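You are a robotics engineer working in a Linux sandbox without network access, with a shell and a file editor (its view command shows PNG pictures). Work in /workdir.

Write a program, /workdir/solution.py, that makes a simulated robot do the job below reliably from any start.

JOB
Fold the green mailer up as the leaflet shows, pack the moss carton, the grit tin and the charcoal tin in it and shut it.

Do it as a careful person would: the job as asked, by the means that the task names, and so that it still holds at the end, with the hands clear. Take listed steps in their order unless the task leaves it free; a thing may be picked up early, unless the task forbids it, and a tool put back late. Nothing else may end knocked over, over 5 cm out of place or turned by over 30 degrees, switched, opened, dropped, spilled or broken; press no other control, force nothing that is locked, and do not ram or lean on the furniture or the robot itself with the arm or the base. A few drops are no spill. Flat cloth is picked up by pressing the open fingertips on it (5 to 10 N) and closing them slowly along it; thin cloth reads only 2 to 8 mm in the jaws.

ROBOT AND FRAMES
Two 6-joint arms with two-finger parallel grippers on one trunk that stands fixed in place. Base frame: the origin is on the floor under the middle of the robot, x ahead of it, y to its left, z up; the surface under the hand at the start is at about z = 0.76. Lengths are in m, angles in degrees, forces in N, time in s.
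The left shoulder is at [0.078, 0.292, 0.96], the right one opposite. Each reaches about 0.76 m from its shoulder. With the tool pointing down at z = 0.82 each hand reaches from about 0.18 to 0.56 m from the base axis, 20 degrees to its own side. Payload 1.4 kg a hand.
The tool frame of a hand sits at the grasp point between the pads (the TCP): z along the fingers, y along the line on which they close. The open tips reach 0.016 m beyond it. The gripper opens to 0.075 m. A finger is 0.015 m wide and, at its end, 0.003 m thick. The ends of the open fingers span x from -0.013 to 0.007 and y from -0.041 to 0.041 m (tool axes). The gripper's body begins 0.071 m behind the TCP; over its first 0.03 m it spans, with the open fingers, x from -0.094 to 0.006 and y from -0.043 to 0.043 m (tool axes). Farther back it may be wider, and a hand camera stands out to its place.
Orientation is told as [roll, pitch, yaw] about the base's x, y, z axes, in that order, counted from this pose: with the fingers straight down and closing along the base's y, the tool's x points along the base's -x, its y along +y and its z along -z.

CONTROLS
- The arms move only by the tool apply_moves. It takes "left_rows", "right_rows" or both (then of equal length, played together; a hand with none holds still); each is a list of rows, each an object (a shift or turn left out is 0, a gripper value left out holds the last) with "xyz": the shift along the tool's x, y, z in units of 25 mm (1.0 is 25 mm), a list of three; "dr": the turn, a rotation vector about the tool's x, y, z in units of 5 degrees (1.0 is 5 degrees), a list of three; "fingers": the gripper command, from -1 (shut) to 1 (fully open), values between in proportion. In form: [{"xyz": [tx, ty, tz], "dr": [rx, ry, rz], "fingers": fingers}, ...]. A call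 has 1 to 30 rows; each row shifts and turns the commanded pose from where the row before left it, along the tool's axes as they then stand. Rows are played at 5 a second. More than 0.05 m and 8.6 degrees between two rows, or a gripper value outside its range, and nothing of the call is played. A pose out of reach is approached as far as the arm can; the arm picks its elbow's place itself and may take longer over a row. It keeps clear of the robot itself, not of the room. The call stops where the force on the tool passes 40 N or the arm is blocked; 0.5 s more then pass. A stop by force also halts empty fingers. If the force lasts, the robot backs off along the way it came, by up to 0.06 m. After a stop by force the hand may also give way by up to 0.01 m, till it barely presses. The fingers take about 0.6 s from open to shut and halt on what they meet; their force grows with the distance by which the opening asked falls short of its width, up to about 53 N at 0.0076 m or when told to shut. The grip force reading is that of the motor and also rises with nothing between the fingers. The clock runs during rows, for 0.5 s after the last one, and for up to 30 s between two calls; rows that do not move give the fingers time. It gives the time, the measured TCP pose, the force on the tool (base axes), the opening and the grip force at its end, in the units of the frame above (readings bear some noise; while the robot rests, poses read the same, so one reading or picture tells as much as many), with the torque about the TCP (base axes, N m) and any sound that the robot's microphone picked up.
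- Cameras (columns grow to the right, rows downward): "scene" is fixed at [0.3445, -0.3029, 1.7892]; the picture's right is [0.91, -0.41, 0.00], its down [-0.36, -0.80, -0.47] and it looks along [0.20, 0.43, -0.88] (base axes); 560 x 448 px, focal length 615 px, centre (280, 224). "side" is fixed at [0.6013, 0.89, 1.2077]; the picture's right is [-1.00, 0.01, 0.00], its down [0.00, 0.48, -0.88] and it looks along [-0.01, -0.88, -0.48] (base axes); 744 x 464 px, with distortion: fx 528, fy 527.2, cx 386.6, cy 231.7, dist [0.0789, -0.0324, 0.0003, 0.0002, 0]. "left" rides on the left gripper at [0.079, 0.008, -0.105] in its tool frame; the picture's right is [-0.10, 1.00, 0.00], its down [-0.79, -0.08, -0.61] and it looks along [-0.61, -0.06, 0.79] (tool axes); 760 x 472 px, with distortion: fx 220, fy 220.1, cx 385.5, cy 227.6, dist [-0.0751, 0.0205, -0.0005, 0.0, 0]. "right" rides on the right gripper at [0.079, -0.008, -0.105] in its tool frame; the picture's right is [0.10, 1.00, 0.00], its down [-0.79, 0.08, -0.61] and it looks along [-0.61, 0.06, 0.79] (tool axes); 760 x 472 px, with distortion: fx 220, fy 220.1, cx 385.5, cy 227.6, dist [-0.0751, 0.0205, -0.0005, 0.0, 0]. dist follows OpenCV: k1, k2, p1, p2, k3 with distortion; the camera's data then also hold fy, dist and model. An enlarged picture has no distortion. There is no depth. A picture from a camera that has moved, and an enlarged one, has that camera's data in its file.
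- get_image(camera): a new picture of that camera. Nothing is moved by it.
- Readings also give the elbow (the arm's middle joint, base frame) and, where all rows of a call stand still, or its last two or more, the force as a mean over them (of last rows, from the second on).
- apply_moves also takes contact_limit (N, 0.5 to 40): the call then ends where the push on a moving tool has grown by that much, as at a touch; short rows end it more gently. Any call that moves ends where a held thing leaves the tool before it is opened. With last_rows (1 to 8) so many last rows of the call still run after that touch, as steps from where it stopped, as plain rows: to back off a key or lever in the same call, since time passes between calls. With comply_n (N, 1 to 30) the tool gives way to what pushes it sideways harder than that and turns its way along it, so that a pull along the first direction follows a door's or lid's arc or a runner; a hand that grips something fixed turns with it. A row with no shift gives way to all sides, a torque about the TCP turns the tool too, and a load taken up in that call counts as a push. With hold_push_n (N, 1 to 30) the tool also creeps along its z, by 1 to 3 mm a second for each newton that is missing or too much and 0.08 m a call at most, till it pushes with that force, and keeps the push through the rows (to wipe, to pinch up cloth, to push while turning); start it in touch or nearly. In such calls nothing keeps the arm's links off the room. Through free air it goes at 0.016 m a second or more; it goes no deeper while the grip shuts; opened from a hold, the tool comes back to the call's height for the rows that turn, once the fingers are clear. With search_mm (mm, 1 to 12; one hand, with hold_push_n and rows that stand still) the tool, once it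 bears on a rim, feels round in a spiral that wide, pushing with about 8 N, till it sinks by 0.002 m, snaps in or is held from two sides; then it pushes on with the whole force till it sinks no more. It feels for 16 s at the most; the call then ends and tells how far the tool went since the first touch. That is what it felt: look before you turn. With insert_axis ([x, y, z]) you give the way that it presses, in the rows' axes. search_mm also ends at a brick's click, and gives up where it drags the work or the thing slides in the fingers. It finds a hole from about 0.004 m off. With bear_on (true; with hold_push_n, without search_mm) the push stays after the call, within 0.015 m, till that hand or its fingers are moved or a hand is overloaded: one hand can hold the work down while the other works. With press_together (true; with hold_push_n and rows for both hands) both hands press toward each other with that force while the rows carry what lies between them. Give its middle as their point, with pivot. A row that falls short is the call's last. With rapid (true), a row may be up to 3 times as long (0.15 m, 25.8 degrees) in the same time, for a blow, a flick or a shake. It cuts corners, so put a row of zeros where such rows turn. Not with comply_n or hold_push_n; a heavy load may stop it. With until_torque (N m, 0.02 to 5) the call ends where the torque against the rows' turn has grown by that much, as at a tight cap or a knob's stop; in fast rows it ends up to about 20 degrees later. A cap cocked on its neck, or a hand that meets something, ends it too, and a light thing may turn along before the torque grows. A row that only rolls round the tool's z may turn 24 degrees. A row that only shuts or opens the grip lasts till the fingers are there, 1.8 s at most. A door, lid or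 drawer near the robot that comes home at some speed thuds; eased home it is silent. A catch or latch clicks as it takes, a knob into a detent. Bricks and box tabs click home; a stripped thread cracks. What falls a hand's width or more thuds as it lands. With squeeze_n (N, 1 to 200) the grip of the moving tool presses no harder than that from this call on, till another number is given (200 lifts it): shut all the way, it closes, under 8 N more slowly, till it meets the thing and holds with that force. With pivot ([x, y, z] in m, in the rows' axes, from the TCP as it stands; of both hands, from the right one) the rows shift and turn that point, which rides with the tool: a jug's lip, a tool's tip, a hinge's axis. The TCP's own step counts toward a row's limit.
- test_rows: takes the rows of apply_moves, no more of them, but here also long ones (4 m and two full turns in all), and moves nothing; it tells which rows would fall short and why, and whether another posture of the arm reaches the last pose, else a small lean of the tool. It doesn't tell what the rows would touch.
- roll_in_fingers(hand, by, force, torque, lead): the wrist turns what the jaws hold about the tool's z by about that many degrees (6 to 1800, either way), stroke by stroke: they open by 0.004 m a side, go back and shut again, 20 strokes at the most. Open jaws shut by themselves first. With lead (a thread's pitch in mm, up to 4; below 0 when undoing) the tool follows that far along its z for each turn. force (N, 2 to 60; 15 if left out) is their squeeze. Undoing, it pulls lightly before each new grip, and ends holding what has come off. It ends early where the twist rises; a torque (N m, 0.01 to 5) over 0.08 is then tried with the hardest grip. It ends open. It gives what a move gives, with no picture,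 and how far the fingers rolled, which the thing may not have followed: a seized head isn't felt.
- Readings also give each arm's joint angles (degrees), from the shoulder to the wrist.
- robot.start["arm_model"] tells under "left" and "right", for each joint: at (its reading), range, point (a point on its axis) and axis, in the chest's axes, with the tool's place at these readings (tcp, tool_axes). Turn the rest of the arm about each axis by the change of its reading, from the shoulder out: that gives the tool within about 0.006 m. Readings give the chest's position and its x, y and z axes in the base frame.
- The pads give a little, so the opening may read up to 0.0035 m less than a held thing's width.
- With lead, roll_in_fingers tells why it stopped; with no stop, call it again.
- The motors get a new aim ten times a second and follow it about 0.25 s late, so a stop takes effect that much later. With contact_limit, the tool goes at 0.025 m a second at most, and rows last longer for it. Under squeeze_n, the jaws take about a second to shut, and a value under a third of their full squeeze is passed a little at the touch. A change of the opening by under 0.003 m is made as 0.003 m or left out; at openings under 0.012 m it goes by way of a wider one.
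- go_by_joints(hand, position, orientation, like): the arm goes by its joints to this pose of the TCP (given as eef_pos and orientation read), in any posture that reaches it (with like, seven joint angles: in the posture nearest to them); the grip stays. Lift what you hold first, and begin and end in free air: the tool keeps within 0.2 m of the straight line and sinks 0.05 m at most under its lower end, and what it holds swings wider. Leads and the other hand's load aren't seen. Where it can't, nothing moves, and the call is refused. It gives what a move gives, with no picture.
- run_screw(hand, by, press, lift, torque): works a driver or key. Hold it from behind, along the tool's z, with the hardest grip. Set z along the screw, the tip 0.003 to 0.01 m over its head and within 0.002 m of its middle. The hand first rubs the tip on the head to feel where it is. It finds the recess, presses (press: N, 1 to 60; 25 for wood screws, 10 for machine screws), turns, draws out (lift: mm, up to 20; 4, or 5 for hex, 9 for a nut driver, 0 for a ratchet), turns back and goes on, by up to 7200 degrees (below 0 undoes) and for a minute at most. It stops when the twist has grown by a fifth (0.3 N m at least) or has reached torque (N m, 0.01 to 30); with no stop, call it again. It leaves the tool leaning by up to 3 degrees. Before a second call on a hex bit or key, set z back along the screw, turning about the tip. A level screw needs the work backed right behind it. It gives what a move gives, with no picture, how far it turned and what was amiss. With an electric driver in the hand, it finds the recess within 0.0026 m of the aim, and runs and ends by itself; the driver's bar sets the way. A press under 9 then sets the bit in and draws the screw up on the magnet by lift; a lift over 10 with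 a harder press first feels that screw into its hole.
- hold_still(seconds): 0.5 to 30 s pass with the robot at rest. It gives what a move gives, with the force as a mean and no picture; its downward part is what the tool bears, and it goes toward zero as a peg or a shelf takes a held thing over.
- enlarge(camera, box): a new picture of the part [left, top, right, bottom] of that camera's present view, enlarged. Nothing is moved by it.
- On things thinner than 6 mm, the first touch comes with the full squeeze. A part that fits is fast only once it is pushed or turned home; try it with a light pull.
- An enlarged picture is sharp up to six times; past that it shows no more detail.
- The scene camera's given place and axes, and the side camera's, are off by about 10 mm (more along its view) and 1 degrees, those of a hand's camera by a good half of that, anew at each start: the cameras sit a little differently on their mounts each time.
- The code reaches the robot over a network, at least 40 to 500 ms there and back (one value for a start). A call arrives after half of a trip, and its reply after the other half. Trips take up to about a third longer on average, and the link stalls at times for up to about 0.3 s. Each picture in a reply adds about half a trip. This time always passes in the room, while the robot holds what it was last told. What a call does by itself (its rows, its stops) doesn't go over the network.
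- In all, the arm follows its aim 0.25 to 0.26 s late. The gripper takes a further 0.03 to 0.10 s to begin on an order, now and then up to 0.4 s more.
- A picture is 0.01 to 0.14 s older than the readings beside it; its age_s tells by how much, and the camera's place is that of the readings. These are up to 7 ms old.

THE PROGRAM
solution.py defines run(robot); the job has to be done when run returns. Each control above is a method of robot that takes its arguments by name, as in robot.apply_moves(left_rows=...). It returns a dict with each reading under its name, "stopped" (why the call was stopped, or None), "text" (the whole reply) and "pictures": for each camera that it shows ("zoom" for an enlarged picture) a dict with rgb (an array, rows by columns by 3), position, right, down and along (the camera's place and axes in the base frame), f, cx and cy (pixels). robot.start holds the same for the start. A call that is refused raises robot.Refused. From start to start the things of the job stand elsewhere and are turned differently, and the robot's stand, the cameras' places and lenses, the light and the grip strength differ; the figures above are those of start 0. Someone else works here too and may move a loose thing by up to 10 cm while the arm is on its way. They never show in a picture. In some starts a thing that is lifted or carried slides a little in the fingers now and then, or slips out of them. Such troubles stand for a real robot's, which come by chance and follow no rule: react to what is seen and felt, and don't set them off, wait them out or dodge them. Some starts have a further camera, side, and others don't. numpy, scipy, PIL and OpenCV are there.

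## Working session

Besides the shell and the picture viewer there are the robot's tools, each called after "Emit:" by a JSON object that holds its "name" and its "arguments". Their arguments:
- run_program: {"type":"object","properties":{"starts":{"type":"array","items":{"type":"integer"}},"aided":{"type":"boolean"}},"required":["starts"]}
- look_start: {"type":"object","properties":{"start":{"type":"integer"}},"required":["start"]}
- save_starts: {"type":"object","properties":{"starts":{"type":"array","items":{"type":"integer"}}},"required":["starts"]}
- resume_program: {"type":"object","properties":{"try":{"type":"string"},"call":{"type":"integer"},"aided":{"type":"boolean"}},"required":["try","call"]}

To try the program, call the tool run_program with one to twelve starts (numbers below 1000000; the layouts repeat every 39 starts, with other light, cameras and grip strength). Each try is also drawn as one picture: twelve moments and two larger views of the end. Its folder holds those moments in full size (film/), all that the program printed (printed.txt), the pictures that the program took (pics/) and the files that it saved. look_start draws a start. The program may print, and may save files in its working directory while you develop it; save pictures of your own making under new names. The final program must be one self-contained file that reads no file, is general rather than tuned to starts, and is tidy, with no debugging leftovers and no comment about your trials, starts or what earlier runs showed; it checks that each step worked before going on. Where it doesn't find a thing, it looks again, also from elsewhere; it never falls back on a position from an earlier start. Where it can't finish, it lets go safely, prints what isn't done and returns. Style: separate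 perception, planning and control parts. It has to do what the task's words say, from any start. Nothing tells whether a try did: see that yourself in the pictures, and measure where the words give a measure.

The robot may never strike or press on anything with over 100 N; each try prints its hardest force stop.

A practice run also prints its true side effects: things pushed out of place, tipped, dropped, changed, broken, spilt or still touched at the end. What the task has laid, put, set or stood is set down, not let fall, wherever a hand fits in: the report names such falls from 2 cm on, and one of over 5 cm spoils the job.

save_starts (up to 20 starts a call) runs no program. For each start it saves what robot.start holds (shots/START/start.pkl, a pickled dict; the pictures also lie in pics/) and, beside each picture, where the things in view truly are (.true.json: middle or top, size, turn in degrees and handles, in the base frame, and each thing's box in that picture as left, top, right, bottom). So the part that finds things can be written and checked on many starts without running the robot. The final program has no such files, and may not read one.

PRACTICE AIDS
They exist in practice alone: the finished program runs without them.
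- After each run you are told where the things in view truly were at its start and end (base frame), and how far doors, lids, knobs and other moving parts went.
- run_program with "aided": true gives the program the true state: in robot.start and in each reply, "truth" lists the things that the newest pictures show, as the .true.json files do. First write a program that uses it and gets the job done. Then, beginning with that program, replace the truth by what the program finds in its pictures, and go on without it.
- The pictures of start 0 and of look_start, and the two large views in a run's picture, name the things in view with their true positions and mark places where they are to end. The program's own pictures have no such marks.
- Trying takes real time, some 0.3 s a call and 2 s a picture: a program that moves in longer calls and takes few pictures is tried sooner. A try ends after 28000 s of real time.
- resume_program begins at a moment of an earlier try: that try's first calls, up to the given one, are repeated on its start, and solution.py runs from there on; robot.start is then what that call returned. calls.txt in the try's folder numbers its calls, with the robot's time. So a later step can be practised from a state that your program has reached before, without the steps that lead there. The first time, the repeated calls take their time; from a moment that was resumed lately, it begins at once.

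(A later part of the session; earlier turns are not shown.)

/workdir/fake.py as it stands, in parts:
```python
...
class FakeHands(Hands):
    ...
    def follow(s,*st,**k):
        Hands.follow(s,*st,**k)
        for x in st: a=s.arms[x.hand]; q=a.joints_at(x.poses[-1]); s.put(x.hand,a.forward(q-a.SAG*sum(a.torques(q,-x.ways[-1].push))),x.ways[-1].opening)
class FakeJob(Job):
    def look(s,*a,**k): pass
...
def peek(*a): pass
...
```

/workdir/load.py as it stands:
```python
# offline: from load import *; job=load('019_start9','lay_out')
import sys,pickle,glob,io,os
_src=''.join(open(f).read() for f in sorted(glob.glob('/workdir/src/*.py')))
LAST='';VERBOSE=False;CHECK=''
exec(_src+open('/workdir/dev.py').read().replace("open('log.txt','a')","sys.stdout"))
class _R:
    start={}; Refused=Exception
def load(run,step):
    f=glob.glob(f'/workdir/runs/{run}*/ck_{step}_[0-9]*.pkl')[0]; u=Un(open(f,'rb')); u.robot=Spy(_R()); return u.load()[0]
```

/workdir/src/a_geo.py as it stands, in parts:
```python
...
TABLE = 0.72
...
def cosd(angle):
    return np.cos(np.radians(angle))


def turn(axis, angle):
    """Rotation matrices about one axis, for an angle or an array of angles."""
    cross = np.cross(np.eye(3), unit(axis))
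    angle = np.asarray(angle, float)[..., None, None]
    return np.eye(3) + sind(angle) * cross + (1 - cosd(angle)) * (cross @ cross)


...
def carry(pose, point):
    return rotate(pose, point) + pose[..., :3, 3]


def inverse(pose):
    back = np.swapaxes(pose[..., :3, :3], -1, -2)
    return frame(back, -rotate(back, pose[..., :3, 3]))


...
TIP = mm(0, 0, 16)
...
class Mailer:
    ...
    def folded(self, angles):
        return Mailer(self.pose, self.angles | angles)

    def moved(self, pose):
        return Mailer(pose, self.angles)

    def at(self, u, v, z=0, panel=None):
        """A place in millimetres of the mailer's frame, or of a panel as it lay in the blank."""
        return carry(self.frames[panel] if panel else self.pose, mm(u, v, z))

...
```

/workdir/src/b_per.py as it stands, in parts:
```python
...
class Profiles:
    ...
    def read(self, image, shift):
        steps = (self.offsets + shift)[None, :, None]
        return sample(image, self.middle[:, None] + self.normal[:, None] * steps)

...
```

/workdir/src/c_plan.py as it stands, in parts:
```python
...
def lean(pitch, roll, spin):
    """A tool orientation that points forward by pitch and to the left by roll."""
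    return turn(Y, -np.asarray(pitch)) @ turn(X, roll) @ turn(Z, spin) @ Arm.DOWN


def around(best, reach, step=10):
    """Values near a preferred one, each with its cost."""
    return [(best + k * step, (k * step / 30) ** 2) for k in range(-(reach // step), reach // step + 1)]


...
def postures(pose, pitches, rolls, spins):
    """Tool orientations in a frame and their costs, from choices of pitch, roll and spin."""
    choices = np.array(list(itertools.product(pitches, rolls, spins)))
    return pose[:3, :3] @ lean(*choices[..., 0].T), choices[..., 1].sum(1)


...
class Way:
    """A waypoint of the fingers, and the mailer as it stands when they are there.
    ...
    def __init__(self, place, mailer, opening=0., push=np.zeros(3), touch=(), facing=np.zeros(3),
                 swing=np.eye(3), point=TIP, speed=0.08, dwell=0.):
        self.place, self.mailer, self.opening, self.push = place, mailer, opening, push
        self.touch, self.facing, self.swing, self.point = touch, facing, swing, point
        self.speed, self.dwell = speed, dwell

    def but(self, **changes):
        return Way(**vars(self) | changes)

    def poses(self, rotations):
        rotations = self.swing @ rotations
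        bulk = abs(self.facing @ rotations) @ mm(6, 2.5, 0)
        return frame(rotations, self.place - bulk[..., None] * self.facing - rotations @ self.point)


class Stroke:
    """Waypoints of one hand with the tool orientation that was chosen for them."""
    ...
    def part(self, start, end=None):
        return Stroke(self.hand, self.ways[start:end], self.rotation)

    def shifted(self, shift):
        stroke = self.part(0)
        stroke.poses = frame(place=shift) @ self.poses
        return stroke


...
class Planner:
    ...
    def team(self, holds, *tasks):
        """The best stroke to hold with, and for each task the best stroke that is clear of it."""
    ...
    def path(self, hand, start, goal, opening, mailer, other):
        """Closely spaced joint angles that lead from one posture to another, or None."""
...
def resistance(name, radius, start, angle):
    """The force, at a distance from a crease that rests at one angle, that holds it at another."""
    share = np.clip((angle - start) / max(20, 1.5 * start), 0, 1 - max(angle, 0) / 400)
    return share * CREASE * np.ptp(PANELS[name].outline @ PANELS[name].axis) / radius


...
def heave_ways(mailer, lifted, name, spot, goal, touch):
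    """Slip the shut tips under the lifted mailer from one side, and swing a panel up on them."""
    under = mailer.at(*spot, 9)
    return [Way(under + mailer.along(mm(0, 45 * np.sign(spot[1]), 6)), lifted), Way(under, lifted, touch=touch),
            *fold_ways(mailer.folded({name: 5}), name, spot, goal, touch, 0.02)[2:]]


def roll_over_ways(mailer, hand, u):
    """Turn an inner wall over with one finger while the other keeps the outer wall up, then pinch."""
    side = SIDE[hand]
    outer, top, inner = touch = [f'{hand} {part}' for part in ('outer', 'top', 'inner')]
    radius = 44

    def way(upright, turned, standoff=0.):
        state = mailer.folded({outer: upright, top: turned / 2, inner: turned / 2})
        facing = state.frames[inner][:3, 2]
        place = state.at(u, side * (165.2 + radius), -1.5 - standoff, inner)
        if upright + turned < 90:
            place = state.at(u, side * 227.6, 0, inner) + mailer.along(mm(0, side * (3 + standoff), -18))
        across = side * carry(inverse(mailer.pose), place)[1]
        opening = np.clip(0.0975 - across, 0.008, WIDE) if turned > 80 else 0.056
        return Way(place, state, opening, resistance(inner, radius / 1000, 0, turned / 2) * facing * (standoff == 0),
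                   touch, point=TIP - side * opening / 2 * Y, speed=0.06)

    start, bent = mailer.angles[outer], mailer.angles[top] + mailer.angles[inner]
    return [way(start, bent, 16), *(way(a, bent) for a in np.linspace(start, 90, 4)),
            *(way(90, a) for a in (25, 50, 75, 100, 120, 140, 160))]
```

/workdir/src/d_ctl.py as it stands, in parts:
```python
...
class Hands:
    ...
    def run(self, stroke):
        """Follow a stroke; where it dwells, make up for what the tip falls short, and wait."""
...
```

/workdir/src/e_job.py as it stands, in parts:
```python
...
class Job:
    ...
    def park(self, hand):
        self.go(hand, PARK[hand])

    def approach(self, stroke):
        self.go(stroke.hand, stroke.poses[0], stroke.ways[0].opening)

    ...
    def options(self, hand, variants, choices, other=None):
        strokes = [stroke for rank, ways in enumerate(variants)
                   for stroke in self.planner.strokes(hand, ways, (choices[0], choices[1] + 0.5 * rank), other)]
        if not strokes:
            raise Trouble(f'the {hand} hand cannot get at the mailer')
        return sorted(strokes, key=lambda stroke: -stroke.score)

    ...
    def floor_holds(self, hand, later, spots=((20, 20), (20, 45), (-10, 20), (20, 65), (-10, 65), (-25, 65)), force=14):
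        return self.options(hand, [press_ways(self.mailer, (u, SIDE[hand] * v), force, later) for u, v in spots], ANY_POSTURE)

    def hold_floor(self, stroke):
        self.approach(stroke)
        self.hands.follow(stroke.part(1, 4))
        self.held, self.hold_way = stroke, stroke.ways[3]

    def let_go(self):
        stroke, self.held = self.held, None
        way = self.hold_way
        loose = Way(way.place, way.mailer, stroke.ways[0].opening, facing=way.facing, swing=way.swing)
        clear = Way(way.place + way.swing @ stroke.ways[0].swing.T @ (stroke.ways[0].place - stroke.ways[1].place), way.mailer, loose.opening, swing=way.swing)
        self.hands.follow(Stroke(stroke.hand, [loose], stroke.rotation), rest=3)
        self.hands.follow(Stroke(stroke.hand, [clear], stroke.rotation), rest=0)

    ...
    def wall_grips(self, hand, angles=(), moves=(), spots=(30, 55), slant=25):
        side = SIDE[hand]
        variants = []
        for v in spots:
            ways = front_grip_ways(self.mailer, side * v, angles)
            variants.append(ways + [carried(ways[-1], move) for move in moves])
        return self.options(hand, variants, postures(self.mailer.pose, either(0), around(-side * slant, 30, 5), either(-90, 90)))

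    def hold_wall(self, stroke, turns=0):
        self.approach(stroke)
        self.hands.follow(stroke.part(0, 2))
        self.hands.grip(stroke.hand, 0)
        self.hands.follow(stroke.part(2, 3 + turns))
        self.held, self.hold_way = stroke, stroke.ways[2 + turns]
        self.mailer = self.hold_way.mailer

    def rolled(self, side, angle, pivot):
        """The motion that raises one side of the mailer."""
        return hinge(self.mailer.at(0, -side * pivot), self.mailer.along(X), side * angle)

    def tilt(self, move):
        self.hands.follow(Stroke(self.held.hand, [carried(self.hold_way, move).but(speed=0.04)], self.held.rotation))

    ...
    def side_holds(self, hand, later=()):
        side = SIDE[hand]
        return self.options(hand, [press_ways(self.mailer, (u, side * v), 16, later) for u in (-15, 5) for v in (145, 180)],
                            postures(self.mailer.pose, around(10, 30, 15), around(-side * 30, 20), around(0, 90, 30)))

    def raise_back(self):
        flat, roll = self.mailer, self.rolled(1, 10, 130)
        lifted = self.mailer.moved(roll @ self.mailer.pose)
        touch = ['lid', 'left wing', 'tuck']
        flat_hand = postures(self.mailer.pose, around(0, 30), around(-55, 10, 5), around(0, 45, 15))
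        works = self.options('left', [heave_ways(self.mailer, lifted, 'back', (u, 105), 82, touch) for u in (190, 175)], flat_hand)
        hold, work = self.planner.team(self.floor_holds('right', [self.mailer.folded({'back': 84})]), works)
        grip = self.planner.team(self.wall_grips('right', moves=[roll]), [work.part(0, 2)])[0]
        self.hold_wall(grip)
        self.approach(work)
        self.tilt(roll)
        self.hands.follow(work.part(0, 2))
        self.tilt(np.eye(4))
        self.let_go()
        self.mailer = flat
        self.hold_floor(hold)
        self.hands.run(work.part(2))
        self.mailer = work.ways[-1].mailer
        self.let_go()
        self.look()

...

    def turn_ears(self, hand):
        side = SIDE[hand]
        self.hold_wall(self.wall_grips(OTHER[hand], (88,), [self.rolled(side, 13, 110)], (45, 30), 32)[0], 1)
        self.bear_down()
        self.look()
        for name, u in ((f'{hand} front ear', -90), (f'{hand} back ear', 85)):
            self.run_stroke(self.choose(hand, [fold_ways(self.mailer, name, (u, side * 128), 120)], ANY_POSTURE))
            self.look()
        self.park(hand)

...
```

Emit:
{"name": "resume_program", "arguments": {"try": "029_start22", "call": 59, "aided": true}}

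```text
start 22: the program ran to its end; ended at 213 s after 36 calls; force stops 0; side effects: refill right side is still touched; picture: runs/030_start22/film.png
truly, at the start (base frame, m): green mailer middle [0.377, 0.072, 0.721], turned -94.0 degrees; moss carton middle [0.384, -0.323, 0.736], turned 15.0 degrees; green mailer inside top [0.381, 0.072, 0.723], turned -94.0 degrees; grit tin middle [0.359, -0.245, 0.735], turned 23.0 degrees; charcoal tin middle [0.409, -0.401, 0.736], turned 22.0 degrees; green mailer right front ear middle [0.281, -0.036, 0.721], turned to -0.0 degrees (shut 90.0, open 0.0); green mailer front wall middle [0.288, 0.079, 0.721], turned to 0.0 degrees (shut 90.0, open 0.0); goods tray middle [0.384, -0.323, 0.725], turned 18.0 degrees; green mailer right outer wall middle [0.368, -0.054, 0.721], turned to -0.0 degrees (shut 90.0, open 0.0); green mailer right wall top middle [0.365, -0.089, 0.721], turned to 0.0 degrees (shut 90.0, open 0.0); green mailer right inner wall middle [0.362, -0.124, 0.721], turned to 0.0 degrees (shut 90.0, open 0.0); green mailer right back ear middle [0.456, -0.049, 0.721], turned to 0.0 degrees (shut 90.0, open 0.0); green mailer left front ear middle [0.298, 0.193, 0.721], turned to -0.0 degrees (shut 90.0, open 0.0); green mailer back wall middle [0.466, 0.065, 0.721], turned to -0.0 degrees (shut 90.0, open 0.0); green mailer left outer wall middle [0.386, 0.198, 0.721], turned to -0.0 degrees (shut 90.0, open 0.0); green mailer left wall top middle [0.389, 0.234, 0.721], turned to 0.0 degrees (shut 90.0, open 0.0)
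truly, at the end (base frame, m): green mailer middle [0.413, 0.062, 0.721], turned -83.0 degrees; moss carton middle [0.384, -0.323, 0.736], turned 15.0 degrees; green mailer inside top [0.416, 0.063, 0.723], turned -83.0 degrees; grit tin middle [0.359, -0.245, 0.735], turned 23.0 degrees; charcoal tin middle [0.409, -0.401, 0.736], turned 22.0 degrees; green mailer right wall top middle [0.431, -0.099, 0.721], turned to 1.0 degrees (shut 90.0, open 0.0); green mailer right outer wall middle [0.427, -0.063, 0.721], turned to -0.1 degrees (shut 90.0, open 0.0); green mailer right inner wall middle [0.436, -0.134, 0.723], turned to 1.1 degrees (shut 90.0, open 0.0); green mailer right front ear middle [0.363, -0.06, 0.752], turned to -0.1 degrees (shut 90.0, open 0.0); green mailer left lid wing middle [0.575, 0.188, 0.722], turned to 0.8 degrees (shut 90.0, open 0.0); green mailer left back ear middle [0.486, 0.187, 0.722], turned to 0.1 degrees (shut 90.0, open 0.0); green mailer right back ear middle [0.513, -0.042, 0.722], turned to 1.2 degrees (shut 90.0, open 0.0); green mailer lid middle [0.588, 0.083, 0.722], turned to -0.3 degrees (shut 90.0, open 0.0); green mailer front wall middle [0.349, 0.055, 0.753], turned to 77.0 degrees (shut 90.0, open 0.0); green mailer back wall middle [0.501, 0.073, 0.722], turned to 0.2 degrees (shut 90.0, open 0.0); green mailer left outer wall middle [0.398, 0.187, 0.722], turned to 0.0 degrees (shut 90.0, open 0.0)
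truly, parts that move: green mailer right front ear turns from 90 (shut) to 0 (open) degrees: -0 at the start, -0.1 to -0 on the way, -0.1 at the end; green mailer front wall turns from 90 (shut) to 0 (open) degrees: 0 at the start, 0 to 129.9 on the way, 77 at the end; green mailer right outer wall turns from 90 (shut) to 0 (open) degrees: -0 at the start, -0.1 to 2.6 on the way, -0.1 at the end; green mailer right wall top turns from 90 (shut) to 0 (open) degrees: 0 at the start, -0.1 to 4.6 on the way, 1 at the end; green mailer right inner wall turns from 90 (shut) to 0 (open) degrees: 0 at the start, 0 to 1.1 on the way, 1.1 at the end; green mailer right back ear turns from 90 (shut) to 0 (open) degrees: 0 at the start, 0 to 1.4 on the way, 1.2 at the end; green mailer left front ear turns from 90 (shut) to 0 (open) degrees: -0 at the start, -0 to -0 on the way, 0 at the end; green mailer back wall turns from 90 (shut) to 0 (open) degrees: -0 at the start, -0.2 to 1.8 on the way, 0.2 at the end
```

```bash
cd /workdir && ./pr 030
```

```text
runs/030_start22
== set_out 59 152s
 62 r [-65. -30. 37.] err [0.1 2.3 2.8] P [ 0.2 0.4 -1.5] op 32.0
 64 r [-60. -30. 37.] err [1.8 1.1 2. ] P [-0.2 0.1 -0. ] op 2.5
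67 164s LOOK [413. 86.] 11 tilt 0 FR=84 ?LI,TU,li,lw,rw
 68 r [-60. -30. 37.] err [1.8 1.1 2.4] P [-0.1 0.2 -0.5] op 32.5
 69 r [-66. -30. 80.] err [ 1. -1.8 -3.8] P [-0.4 0. 0.9] op 32.5
== raise_back 69 167s
 71 r [-60. -30. 37.] err [1.4 1.7 2.5] P [ 0.1 0.5 -1.4] op 32.5
 73 r [-56. -30. 37.] err [0.1 2. 1.7] P [-0.1 -0.3 0.6] op 2.5
 75 r [-57. -30. 37.] err [1.6 2.4 0.9] P [0.1 0.4 0.2] op 2.5
 76 l [190. 103. -32.] err [7. 8.9 3.1] P [ 0.1 -2.5 -1.3] op 0.0
 77 r [-56. -30. 37.] err [ 1. -5.8 3.1] P [ 0.3 1.5 -3. ] op 2.5
 78 r [-56. -30. 37.] err [ 1.9 -0.9 2.7] P [-0.2 0.4 -0.5] op 32.5
 79 r [-59. -30. 80.] err [ 0.8 -0.2 -3.8] P [-0.4 -0.2 1.3] op 32.5
 81 r [ 20. -20. 3.] err [-1. -0.9 2.9] P [ 0.7 -0.3 -15.6] op 0.0
 82 l [ 77. 105. 131.] err [-5.4 -0.8 -1.1] P [ 0. -0.3 -0.4] op 0.0
 83 l [ 77. 105. 131.] err [-6.9 -1.2 0.8] P [-0.3 0.4 0.5] op 0.0
 85 l [179. 105. 51.] err [ 0.5 -0.4 2.8] P [ 0.4 -0.3 -0.1] op 0.0
 86 r [ 20. -20. 3.] err [ 0.1 -0.8 1.4] P [ 1.3 0.5 -2.3] op 0.0
 87 r [ 20. -20. 23.] err [-0.9 -2.6 -5.8] P [ 0.3 0.4 -0.8] op 0.0
90 206s LOOK [419. 69.] 7 tilt 0 FR=77 ?TU,lt,li,ri,rw
== finish_back 90 206s
 92 r [ -15. -145. 3.] err [ 1.6 -0.8 0.7] P [ -0.6 -0.3 -15.4] op 0.0
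FAILED Trouble('the left hand cannot get at the mailer') ['finish_back', 'choose', 'options']
95 212s LOOK [420. 69.] 7 tilt 0 FR=77 ?TU,lfe,lt,li,rw
```

```bash
cd /workdir && ls runs/030_start22/film runs/030_start22/pics | head -50; sed -n 70,80p runs/030_start22/calls.txt | cut -c1-200
```

```text
runs/030_start22/film:
00_72s.png
01_80s.png
02_94s.png
03_99s.png
04_108s.png
05_141s.png
06_151s.png
07_169s.png
08_180s.png
09_190s.png
10_213s.png
11_213s.png

runs/030_start22/pics:
088_zoom.json
088_zoom.png
089_left.json
089_left.png
090_right.json
090_right.png
115_zoom.json
115_zoom.png
116_left.json
116_left.png
117_right.json
117_right.png
120_zoom.json
120_zoom.png
122_left.json
122_left.png
123_right.json
123_right.png
70 169.4 s apply_moves
71 171.2 s apply_moves
72 173.1 s apply_moves
73 174.3 s apply_moves
74 178.3 s apply_moves
75 179.7 s apply_moves
76 181.5 s apply_moves
77 182.9 s apply_moves
78 184.6 s apply_moves
79 185.8 s apply_moves
80 189.9 s apply_moves
```

View /workdir/runs/030_start22/film.png

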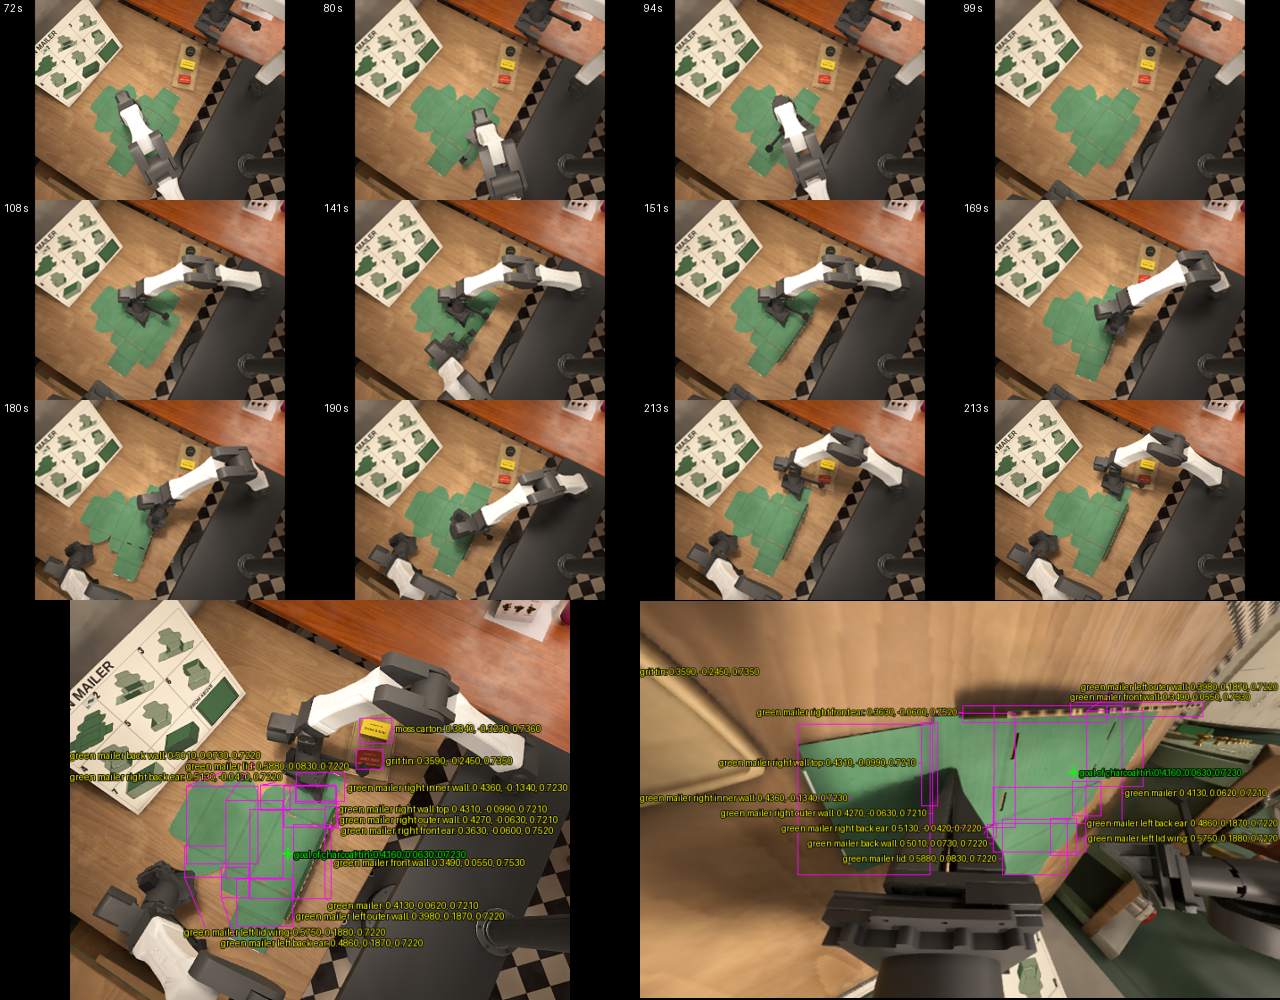

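```bash
cd /workdir && python3 -c "
from PIL import Image
ims=[Image.open('runs/030_start22/film/'+f) for f in ('07_169s.png','08_180s.png','09_190s.png')]
print(ims[0].size)
o=Image.new('RGB',(1500,620))
for i,m in enumerate(ims):
    w,h=m.size; o.paste(m.crop((int(w*.05),int(h*.38),int(w*.6),h)).resize((500,620),Image.LANCZOS),(i*500,0))
o.save('v/a.png')"
```

```text
(640, 400)
```

View /workdir/v/a.png

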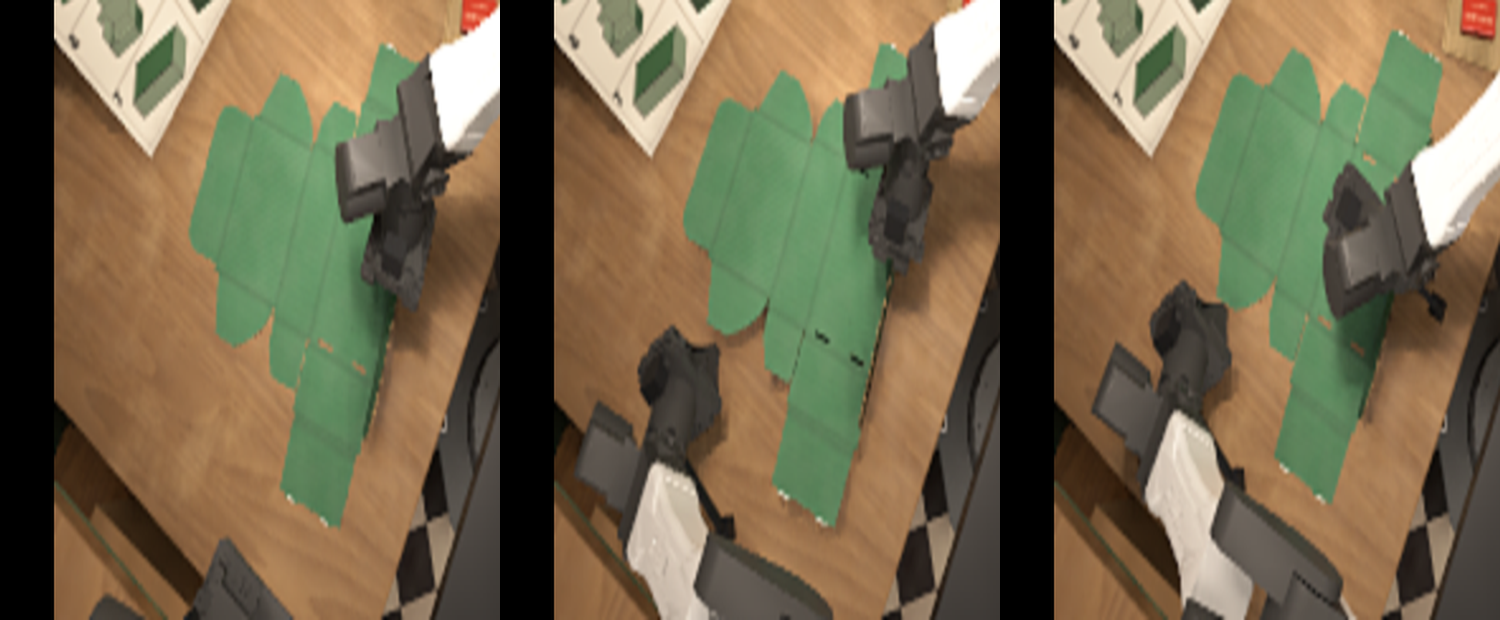

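```bash
cd /workdir && export OMP_NUM_THREADS=1 && python3 - <<'E'
p='src/e_job.py'; s=open(p).read()
old=s[s.index("    def raise_back"):s.index("        hold, work = self.planner.team(self.floor_holds('right'")]
new='''    def raise_back(self):
        flat, roll = self.mailer, self.rolled(1, 13, 130)
        lifted = self.mailer.moved(roll @ self.mailer.pose)
        touch = ['lid', 'left wing', 'tuck']
        edge_up = postures(self.mailer.pose, around(0, 30), around(-48, 8, 4), around(-90, 20))
        works = self.options('left', [heave_ways(self.mailer, lifted, 'back', (u, 105), 82, touch) for u in (186, 178)], edge_up)
'''
s=s.replace(old,new)
open(p,'w').write(s)
p='src/c_plan.py'; s=open(p).read()
s=s.replace("under = mailer.at(*spot, 9)","under = mailer.at(*spot, 13)")
open(p,'w').write(s)
E
python3 - <<'E'
import sys; sys.path.insert(0,'/workdir')
from load import *
print(lean(0,-45,-90)[:,0], lean(0,-45,90)[:,0])
E
python3 fake.py 22,9 -v 3 | grep -A4 -E '^raise_back'
```

```text
[-0.   0.7 -0.7] [-0.  -0.7  0.7]
raise_back
     r [-60. -30.  37.] [0, 25, 90] m 20.4
     l [186. 105.  13.] [30, -44, -70] m 6.2
     r [ 20. -20.   8.] [37, 18, 12] m 6.1
finish_back
--
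raise_back
     r [-60. -30.  37.] [0, 25, 90] m 20.4
     l [186. 105.  13.] [-10, -48, -100] m 6.6
     r [ 20. -20.   8.] [21, 22, 74] m 6.4
finish_back
```

```bash
cd /workdir && export OMP_NUM_THREADS=1 && sed -i 's/around(-48, 8, 4), around(-90, 20))/around(-48, 8, 4), around(90, 20))/' src/e_job.py && python3 fake.py 22,9 -v 3 | grep -A5 -E '^raise_back'
```

```text
raise_back
  ! right best [0, 0, 90]: 0:front/f=21 0:reach=23 2:reach=23 1:reach=24 3:right front ear/f=24 5:right front ear/f=24
  ! left best [37, -51, 120]: 0:bench=-23 1:table=-14 0:table=-8 5:reach=-5 4:reach=-4 6:reach=-4
  ! left best [37, -51, 120]: 0:bench=-21 1:table=-14 0:table=-8 5:reach=-5 4:reach=-4 6:reach=-4
22 [410.  75.] 102s survey 99/0s lay_out 21/1s raise_front 9/2s set_out 19/0s raise_back FAILED the left hand cannot get at the mailer @['raise_back', 'options']
survey
--
raise_back
  ! right best [0, 5, 90]: 0:reach=19 2:reach=19 5:right front ear/f=19 6:right front ear/f=19 2:right front ear/f=19 4:right front ear/f=19
  ! left best [25, -52, 117]: 0:bench=-7 1:table=-6 0:table=-0 5:reach=1 4:reach=1 6:reach=1
  ! left best [37, -51, 80]: 0:bench=-6 8:left wing=3 1:table=4 0:table=10 1:left wing=16 2:table=19
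9 [410. 105.] 86s survey 99/0s lay_out 21/1s raise_front 10/1s set_out 19/0s raise_back FAILED the left hand cannot get at the mailer @['raise_back', 'options']
```

```bash
cd /workdir && export OMP_NUM_THREADS=1 && python3 - <<'E'
p='src/c_plan.py'; s=open(p).read()
s=s.replace("""                 swing=np.eye(3), point=TIP, speed=0.08, dwell=0.):""","""                 swing=np.eye(3), spin=0., point=TIP, speed=0.08, dwell=0.):""")
s=s.replace("self.speed, self.dwell = speed, dwell","self.spin, self.speed, self.dwell = spin, speed, dwell")
s=s.replace("rotations = self.swing @ rotations\n","rotations = self.swing @ rotations @ turn(Z, -self.spin)\n")
s=s.replace("under = mailer.at(*spot, 13)","under = mailer.at(*spot, 9)")
s=s.replace('''def roll_over_ways''','''def wing_way(mailer, angle, start=0., out=0):
    """The open left hand astride its wing, the lower finger bearing the back wall at an angle."""
    opening, spot = 0.05, (184, 107 + out)
    state = mailer.folded({'back': angle})
    facing = state.frames['back'][:3, 2]
    place = state.at(*spot, -1.5 - 20 * max(cosd(angle), 0), 'lid')
    place[2] = max(place[2], TABLE + 0.009)
    return Way(place, state, opening, resistance('back', 0.128, start, angle) * facing, ['lid', 'left wing'],
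               spin=-min(angle, 95) * 0.9, point=TIP + opening / 2 * Y)


def roll_over_ways''')
open(p,'w').write(s)
p='src/e_job.py'; s=open(p).read()
old=s[s.index("    def raise_back"):s.index("    def turn_ears")]
new='''    def raise_back(self):
        flat, roll = self.mailer, self.rolled(1, 11, 130)
        lifted = flat.moved(roll @ flat.pose)
        slip = [wing_way(flat, 0, out=out).but(mailer=lifted) for out in (42, 0)]
        first = [wing_way(flat, angle) for angle in (14, 26, 40, 54, 68, 82)] + [wing_way(flat, 50, 50)]
        second = [wing_way(flat, angle, 45) for angle in (66, 82, 100, 118, 134)]
        second[-1].dwell = 20
        second += [wing_way(flat, angle, 76) for angle in (110, 88)] + [wing_way(flat, 78, 78, 42)]
        works = self.options('left', [slip + first + second], postures(flat.pose, around(5, 30), around(-56, 12, 4), around(0, 30)))
        hold, work = self.planner.team(self.floor_holds('right', [flat.folded({'back': 84})]), [Stroke('left', slip + first, w.rotation, w.margin, (0.008 - w.score) / 0.002) for w in works])
        grip = self.planner.team(self.wall_grips('right', moves=[roll]), [work.part(0, 2)])[0]
        self.hold_wall(grip)
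        self.approach(work)
        self.tilt(roll)
        self.hands.follow(work.part(0, 2))
        self.look()
        self.tilt(np.eye(4))
        self.let_go()
        self.look()
        self.mailer = flat
        self.hold_floor(hold)
        self.hands.run(work.part(2))
        self.mailer = work.ways[-1].mailer
        self.let_go()
        self.look()
        shift = self.mailer.pose @ inverse(flat.pose)
        self.hold_floor(self.side_holds('right', [self.mailer.folded({'back': a}) for a in (100, 135)])[0])
        self.hands.run(Stroke('left', second, work.rotation).shifted(carry(shift, second[1].place) - second[1].place))
        self.mailer = self.mailer.folded({'back': 78})
        self.look()
        self.park('left')
        self.let_go()

'''
s=s.replace(old,new).replace("'finish_back', ","")
open(p,'w').write(s)
E
python3 fake.py 22,9 -v 3 | grep -A5 -E '^raise_back'; ./mk right_over 030_start22 set_out
```

```text
raise_back
     r [-60. -30.  37.] [0, 25, 90] m 20.4
     l [184. 107.   9.] [5, -44, -10] m 7.4
     r [ 20. -20.   8.] [37, 18, 12] m 6.1
     r [ -15. -145.    8.] [-5, 30, 0] m 8.2
left_ears
--
raise_back
     r [-60. -30.  37.] [0, 25, 90] m 20.4
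     l [184. 107.   9.] [5, -44, 10] m 8.1
     r [ 20. -20.   8.] [21, 22, 74] m 6.4
     r [ -15. -145.    8.] [-5, 30, 0] m 8.2
left_ears
runs/030_start22/ck_set_out_69.pkl
```

Emit:
{"name": "resume_program", "arguments": {"try": "030_start22", "call": 69, "aided": true}}

```text
start 22: the program ran to its end; ended at 272 s after 55 calls; force stops 0; side effects: refill front is still touched; picture: runs/031_start22/film.png
truly, at the start (base frame, m): green mailer middle [0.377, 0.072, 0.721], turned -94.0 degrees; moss carton middle [0.384, -0.323, 0.736], turned 15.0 degrees; green mailer inside top [0.381, 0.072, 0.723], turned -94.0 degrees; grit tin middle [0.359, -0.245, 0.735], turned 23.0 degrees; charcoal tin middle [0.409, -0.401, 0.736], turned 22.0 degrees; green mailer right front ear middle [0.281, -0.036, 0.721], turned to -0.0 degrees (shut 90.0, open 0.0); green mailer front wall middle [0.288, 0.079, 0.721], turned to 0.0 degrees (shut 90.0, open 0.0); goods tray middle [0.384, -0.323, 0.725], turned 18.0 degrees; green mailer right outer wall middle [0.368, -0.054, 0.721], turned to -0.0 degrees (shut 90.0, open 0.0); green mailer right wall top middle [0.365, -0.089, 0.721], turned to 0.0 degrees (shut 90.0, open 0.0); green mailer right inner wall middle [0.362, -0.124, 0.721], turned to 0.0 degrees (shut 90.0, open 0.0); green mailer right back ear middle [0.456, -0.049, 0.721], turned to 0.0 degrees (shut 90.0, open 0.0); green mailer left front ear middle [0.298, 0.193, 0.721], turned to -0.0 degrees (shut 90.0, open 0.0); green mailer back wall middle [0.466, 0.065, 0.721], turned to -0.0 degrees (shut 90.0, open 0.0); green mailer left outer wall middle [0.386, 0.198, 0.721], turned to -0.0 degrees (shut 90.0, open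 0.0); green mailer left wall top middle [0.389, 0.234, 0.721], turned to 0.0 degrees (shut 90.0, open 0.0)
truly, at the end (base frame, m): green mailer middle [0.408, 0.07, 0.721], turned -81.0 degrees; moss carton middle [0.384, -0.323, 0.736], turned 15.0 degrees; green mailer inside top [0.412, 0.071, 0.723], turned -81.0 degrees; grit tin middle [0.359, -0.245, 0.735], turned 23.0 degrees; charcoal tin middle [0.409, -0.401, 0.736], turned 22.0 degrees; green mailer left front ear middle [0.358, 0.163, 0.753], turned to 66.3 degrees (shut 90.0, open 0.0); green mailer front wall middle [0.351, 0.061, 0.754], turned to 88.2 degrees (shut 90.0, open 0.0); green mailer left outer wall middle [0.388, 0.194, 0.722], turned to 0.3 degrees (shut 90.0, open 0.0); green mailer right front ear middle [0.368, -0.053, 0.753], turned to -0.1 degrees (shut 90.0, open 0.0); green mailer left wall top middle [0.383, 0.23, 0.722], turned to -0.0 degrees (shut 90.0, open 0.0); green mailer left inner wall middle [0.377, 0.265, 0.722], turned to -0.0 degrees (shut 90.0, open 0.0); green mailer right outer wall middle [0.427, -0.055, 0.722], turned to 0.1 degrees (shut 90.0, open 0.0); green mailer left back ear middle [0.476, 0.197, 0.724], turned to 0.1 degrees (shut 90.0, open 0.0); green mailer right wall top middle [0.432, -0.09, 0.722], turned to 0.9 degrees (shut 90.0, open 0.0); green mailer back wall middle [0.496, 0.084, 0.724], turned to 4.6 degrees (shut 90.0, open 0.0); green mailer right inner wall middle [0.438, -0.125, 0.723], turned to 1.0 degrees (shut 90.0, open 0.0)
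truly, parts that move: green mailer right front ear turns from 90 (shut) to 0 (open) degrees: -0 at the start, -0.1 to -0 on the way, -0.1 at the end; green mailer front wall turns from 90 (shut) to 0 (open) degrees: 0 at the start, 0 to 96.5 on the way, 88.2 at the end; green mailer right outer wall turns from 90 (shut) to 0 (open) degrees: -0 at the start, -0.1 to 2.6 on the way, 0.1 at the end; green mailer right wall top turns from 90 (shut) to 0 (open) degrees: 0 at the start, -0.1 to 5.3 on the way, 0.9 at the end; green mailer right inner wall turns from 90 (shut) to 0 (open) degrees: 0 at the start, 0 to 1.1 on the way, 1 at the end; green mailer right back ear turns from 90 (shut) to 0 (open) degrees: 0 at the start, 0 to 1.4 on the way, 1.2 at the end; green mailer left front ear turns from 90 (shut) to 0 (open) degrees: -0 at the start, -0 to 120 on the way, 66.3 at the end; green mailer back wall turns from 90 (shut) to 0 (open) degrees: -0 at the start, -0.9 to 8 on the way, 4.6 at the end
```

```bash
cd /workdir && ./pr 031
```

```text
runs/031_start22
== raise_back 69 167s
 71 r [-60. -30. 37.] err [1.3 1.1 2.7] P [ 0.2 0.6 -1.6] op 32.5
 73 r [-56. -30. 37.] err [-0.3 2.5 1.5] P [-0.4 -0.8 2.4] op 2.5
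 75 r [-56. -30. 38.] err [1. 2.7 1.9] P [ 0.5 0.8 -0.8] op 2.5
 76 l [184. 104. -36.] err [0.6 1.1 3. ] P [-0.2 -0.1 -0.3] op 50.0
79 181s LOOK [415. 83.] 11 tilt 10 FR=90 ro=3 rt=5 ?lo,lt,li,ri,rw
 80 r [-56. -30. 37.] err [ 2.6 -0.8 2.2] P [-0.2 0.2 -0.7] op 2.5
 81 r [-56. -30. 37.] err [ 1.8 -0.3 1.6] P [ 0.1 0.4 -1.5] op 32.5
 82 r [-59. -30. 80.] err [ 0.9 -1.1 -3.7] P [ 0.1 0.3 -0.9] op 32.5
85 186s LOOK [418. 80.] 10 tilt 6 FR=77 BA=2 lw=3 ?lt,li,rbe,ri,rw
 87 r [ 20. -20. 3.] err [ 1.5 -0.6 3.2] P [ 0.1 -0.3 -15.3] op 0.0
 88 l [149. 107. 90.] err [-1. -1. 2.8] P [-0.3 0.6 1.2] op 50.0
 89 r [ 20. -20. 3.] err [ 2.9 -0.5 1.3] P [ 0.1 0.3 -1. ] op 0.0
 90 r [ 20. -20. 23.] err [ 1.2 -1.2 -4.1] P [-0.4 0.2 -0.2] op 0.0
93 203s LOOK [417. 79.] 9 tilt 3 FR=77 BA=4 lw=18 ?LI,TU,li,ri,rw
 95 r [ -15. -145. 3.] err [ 2.3 -1. 0.6] P [ -0.6 -0.2 -15.3] op 0.0
 96 l [-31. 107. 94.] err [-7.6 1.4 -3.9] P [ 0.2 -0. 0.1] op 50.0
 97 l [-31. 107. 94.] err [-9. 1.4 -2.7] P [0.3 0.2 0.3] op 50.0
 99 l [ 89. 149. 125.] err [-1.5 -0. 1.2] P [-0.1 0.3 0.6] op 50.0
102 239s LOOK [417. 79.] 9 tilt 0 FR=77 BA=78 lw=18 ?BA,LI,TU,lw,rw
 104 r [ -15. -145. 3.] err [ 0.8 0.4 -0.6] P [ 0. -0. 0.2] op 0.0
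 105 r [ -15. -145. 23.] err [-0.3 -0.8 -4.2] P [-0.1 -0.1 0.6] op 0.0
== left_ears 105 247s
 107 r [-65. -45. 37.] err [1.4 2. 3. ] P [-0.1 0. 0.2] op 32.0
 109 r [-58. -45. 37.] err [-0.1 1.6 1.9] P [0.1 0. 0.3] op 2.2
 110 r [-58. -45. 37.] err [-0.5 -0.2 -2.5] P [ -0.7 -0.6 -11.1] op 2.2
113 259s LOOK [415. 77.] 9 tilt 0 FR=88 BA=5 lw=18 ?LI,TU,li,lw,rw
 115 l [-24. 72. 36.] err [-4. 2.4 1.9] P [-0.1 -1.5 -0.9] op 0.0
 116 l [-24. 72. 36.] err [-2.5 1.2 2.4] P [-0.2 -1.1 -0.2] op 0.0
 118 l [-31. 121. 36.] err [-1.9 -0.6 -0.6] P [0.4 0.6 1.3] op 0.0
121 271s LOOK [415. 77.] 9 tilt 0 FR=88 BA=5 lfe=66 lw=18 ?LI,TU,lw,rbe,rw
FAILED Trouble('the left hand cannot get at the mailer') ['left_ears', 'turn_ears', 'choose', 'options']
124 271s LOOK [415. 77.] 9 tilt 0 FR=88 BA=5 lfe=66 lw=18 ?LI,TU,lw,rbe,rw
```

```bash
cd /workdir && export OMP_NUM_THREADS=1 && python3 - <<'E'
p='src/c_plan.py'; s=open(p).read()
old=s[s.index("def wing_way"):s.index("def roll_over_ways")]
new='''def lid_way(mailer, angle, start=0., out=0):
    """The open left hand astride the lid's far corner, its lower finger bearing the back wall."""
    opening, force = 0.05, resistance('back', 0.184, start, angle)
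    state = mailer.folded({'back': angle, 'lid': 12 * force})
    place = state.at(240, 50 + out, -1.5 - 20 * max(cosd(angle), 0), 'tuck')
    place[2] = max(place[2], TABLE + 0.009)
    return Way(place, state, opening, force * state.frames['lid'][:3, 2], ['lid', 'tuck'],
               spin=-min(angle, 95) * 0.9, point=TIP + opening / 2 * Y)


'''
s=s.replace(old,new)
open(p,'w').write(s)
p='src/e_job.py'; s=open(p).read()
s=s.replace("wing_way","lid_way").replace("(14, 26, 40, 54, 68, 82)","(10, 24, 38, 52, 66, 80)").replace("postures(flat.pose, around(5, 30), around(-56, 12, 4), around(0, 30))","postures(flat.pose, around(15, 30), around(-54, 12, 4), around(0, 30))")
s=s.replace("        self.hands.follow(work.part(0, 2))\n        self.look()\n","        self.hands.follow(work.part(0, 2))\n")
s=s.replace("        self.hands.run(work.part(2))\n        self.mailer = work.ways[-1].mailer\n        self.let_go()","        self.hands.run(work.part(2, -1)); peek(self, 'b80', 'left', work.ways[0].point)\n        self.hands.run(work.part(-1))\n        self.mailer = work.ways[-1].mailer\n        self.let_go()")
open(p,'w').write(s)
E
python3 fake.py 22,9 -v 3 | grep -A5 -E '^raise_back'; ./mk right_over 030_start22 set_out
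```

```text
raise_back
     r [-60. -30.  37.] [0, 25, 90] m 20.4
     l [240.  50.   9.] [15, -58, -20] m 1.8
     r [ 20. -20.   8.] [37, 18, 12] m 6.1
     r [ -15. -145.    8.] [-5, 30, 0] m 8.2
left_ears
--
raise_back
     r [-60. -30.  37.] [0, 25, 90] m 20.4
     l [240.  50.   9.] [15, -50, -10] m 4.7
     r [ 20. -20.   8.] [37, 18, 12] m 6.1
     r [ -15. -145.    8.] [-5, 30, 0] m 8.2
left_ears
runs/030_start22/ck_set_out_69.pkl
```

Emit:
{"name": "resume_program", "arguments": {"try": "030_start22", "call": 69, "aided": true}}

```text
start 22: the program ran to its end; ended at 322 s after 82 calls; force stops 0; side effects: refill front is still touched; picture: runs/032_start22/film.png
truly, at the start (base frame, m): green mailer middle [0.377, 0.072, 0.721], turned -94.0 degrees; moss carton middle [0.384, -0.323, 0.736], turned 15.0 degrees; green mailer inside top [0.381, 0.072, 0.723], turned -94.0 degrees; grit tin middle [0.359, -0.245, 0.735], turned 23.0 degrees; charcoal tin middle [0.409, -0.401, 0.736], turned 22.0 degrees; green mailer right front ear middle [0.281, -0.036, 0.721], turned to -0.0 degrees (shut 90.0, open 0.0); green mailer front wall middle [0.288, 0.079, 0.721], turned to 0.0 degrees (shut 90.0, open 0.0); goods tray middle [0.384, -0.323, 0.725], turned 18.0 degrees; green mailer right outer wall middle [0.368, -0.054, 0.721], turned to -0.0 degrees (shut 90.0, open 0.0); green mailer right wall top middle [0.365, -0.089, 0.721], turned to 0.0 degrees (shut 90.0, open 0.0); green mailer right inner wall middle [0.362, -0.124, 0.721], turned to 0.0 degrees (shut 90.0, open 0.0); green mailer right back ear middle [0.456, -0.049, 0.721], turned to 0.0 degrees (shut 90.0, open 0.0); green mailer left front ear middle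 [0.298, 0.193, 0.721], turned to -0.0 degrees (shut 90.0, open 0.0); green mailer back wall middle [0.466, 0.065, 0.721], turned to -0.0 degrees (shut 90.0, open 0.0); green mailer left outer wall middle [0.386, 0.198, 0.721], turned to -0.0 degrees (shut 90.0, open 0.0); green mailer left wall top middle [0.389, 0.234, 0.721], turned to 0.0 degrees (shut 90.0, open 0.0)
truly, at the end (base frame, m): green mailer middle [0.398, 0.111, 0.721], turned -61.0 degrees; moss carton middle [0.384, -0.323, 0.736], turned 15.0 degrees; green mailer inside top [0.402, 0.113, 0.723], turned -61.0 degrees; grit tin middle [0.359, -0.245, 0.735], turned 23.0 degrees; charcoal tin middle [0.409, -0.401, 0.736], turned 22.0 degrees; green mailer left front ear middle [0.304, 0.179, 0.758], turned to 51.9 degrees (shut 90.0, open 0.0); green mailer front wall middle [0.339, 0.078, 0.752], turned to 69.0 degrees (shut 90.0, open 0.0); green mailer right front ear middle [0.396, -0.022, 0.751], turned to 1.5 degrees (shut 90.0, open 0.0); green mailer left outer wall middle [0.337, 0.221, 0.722], turned to 0.4 degrees (shut 90.0, open 0.0); green mailer left back ear middle [0.391, 0.227, 0.758], turned to 54.2 degrees (shut 90.0, open 0.0); green mailer left wall top middle [0.319, 0.252, 0.722], turned to 0.0 degrees (shut 90.0, open 0.0); green mailer right wall top middle [0.477, -0.031, 0.722], turned to 0.6 degrees (shut 90.0, open 0.0); green mailer right outer wall middle [0.46, 0.001, 0.722], turned to 0.4 degrees (shut 90.0, open 0.0); green mailer right inner wall middle [0.494, -0.062, 0.723], turned to 0.7 degrees (shut 90.0, open 0.0); green mailer back wall middle [0.459, 0.145, 0.751], turned to 66.0 degrees (shut 90.0, open 0.0); green mailer left inner wall middle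 [0.302, 0.283, 0.722], turned to 0.0 degrees (shut 90.0, open 0.0)
truly, parts that move: green mailer right front ear turns from 90 (shut) to 0 (open) degrees: -0 at the start, -0 to 1.5 on the way, 1.5 at the end; green mailer front wall turns from 90 (shut) to 0 (open) degrees: 0 at the start, 0 to 92.5 on the way, 69 at the end; green mailer right outer wall turns from 90 (shut) to 0 (open) degrees: -0 at the start, -0.1 to 2.7 on the way, 0.4 at the end; green mailer right wall top turns from 90 (shut) to 0 (open) degrees: 0 at the start, 0 to 5.5 on the way, 0.6 at the end; green mailer right inner wall turns from 90 (shut) to 0 (open) degrees: 0 at the start, 0 to 1.2 on the way, 0.7 at the end; green mailer right back ear turns from 90 (shut) to 0 (open) degrees: 0 at the start, -0.9 to 1.4 on the way, -0.9 at the end; green mailer left front ear turns from 90 (shut) to 0 (open) degrees: -0 at the start, -0 to 119.5 on the way, 51.9 at the end; green mailer back wall turns from 90 (shut) to 0 (open) degrees: -0 at the start, -0.2 to 89.1 on the way, 66 at the end
```

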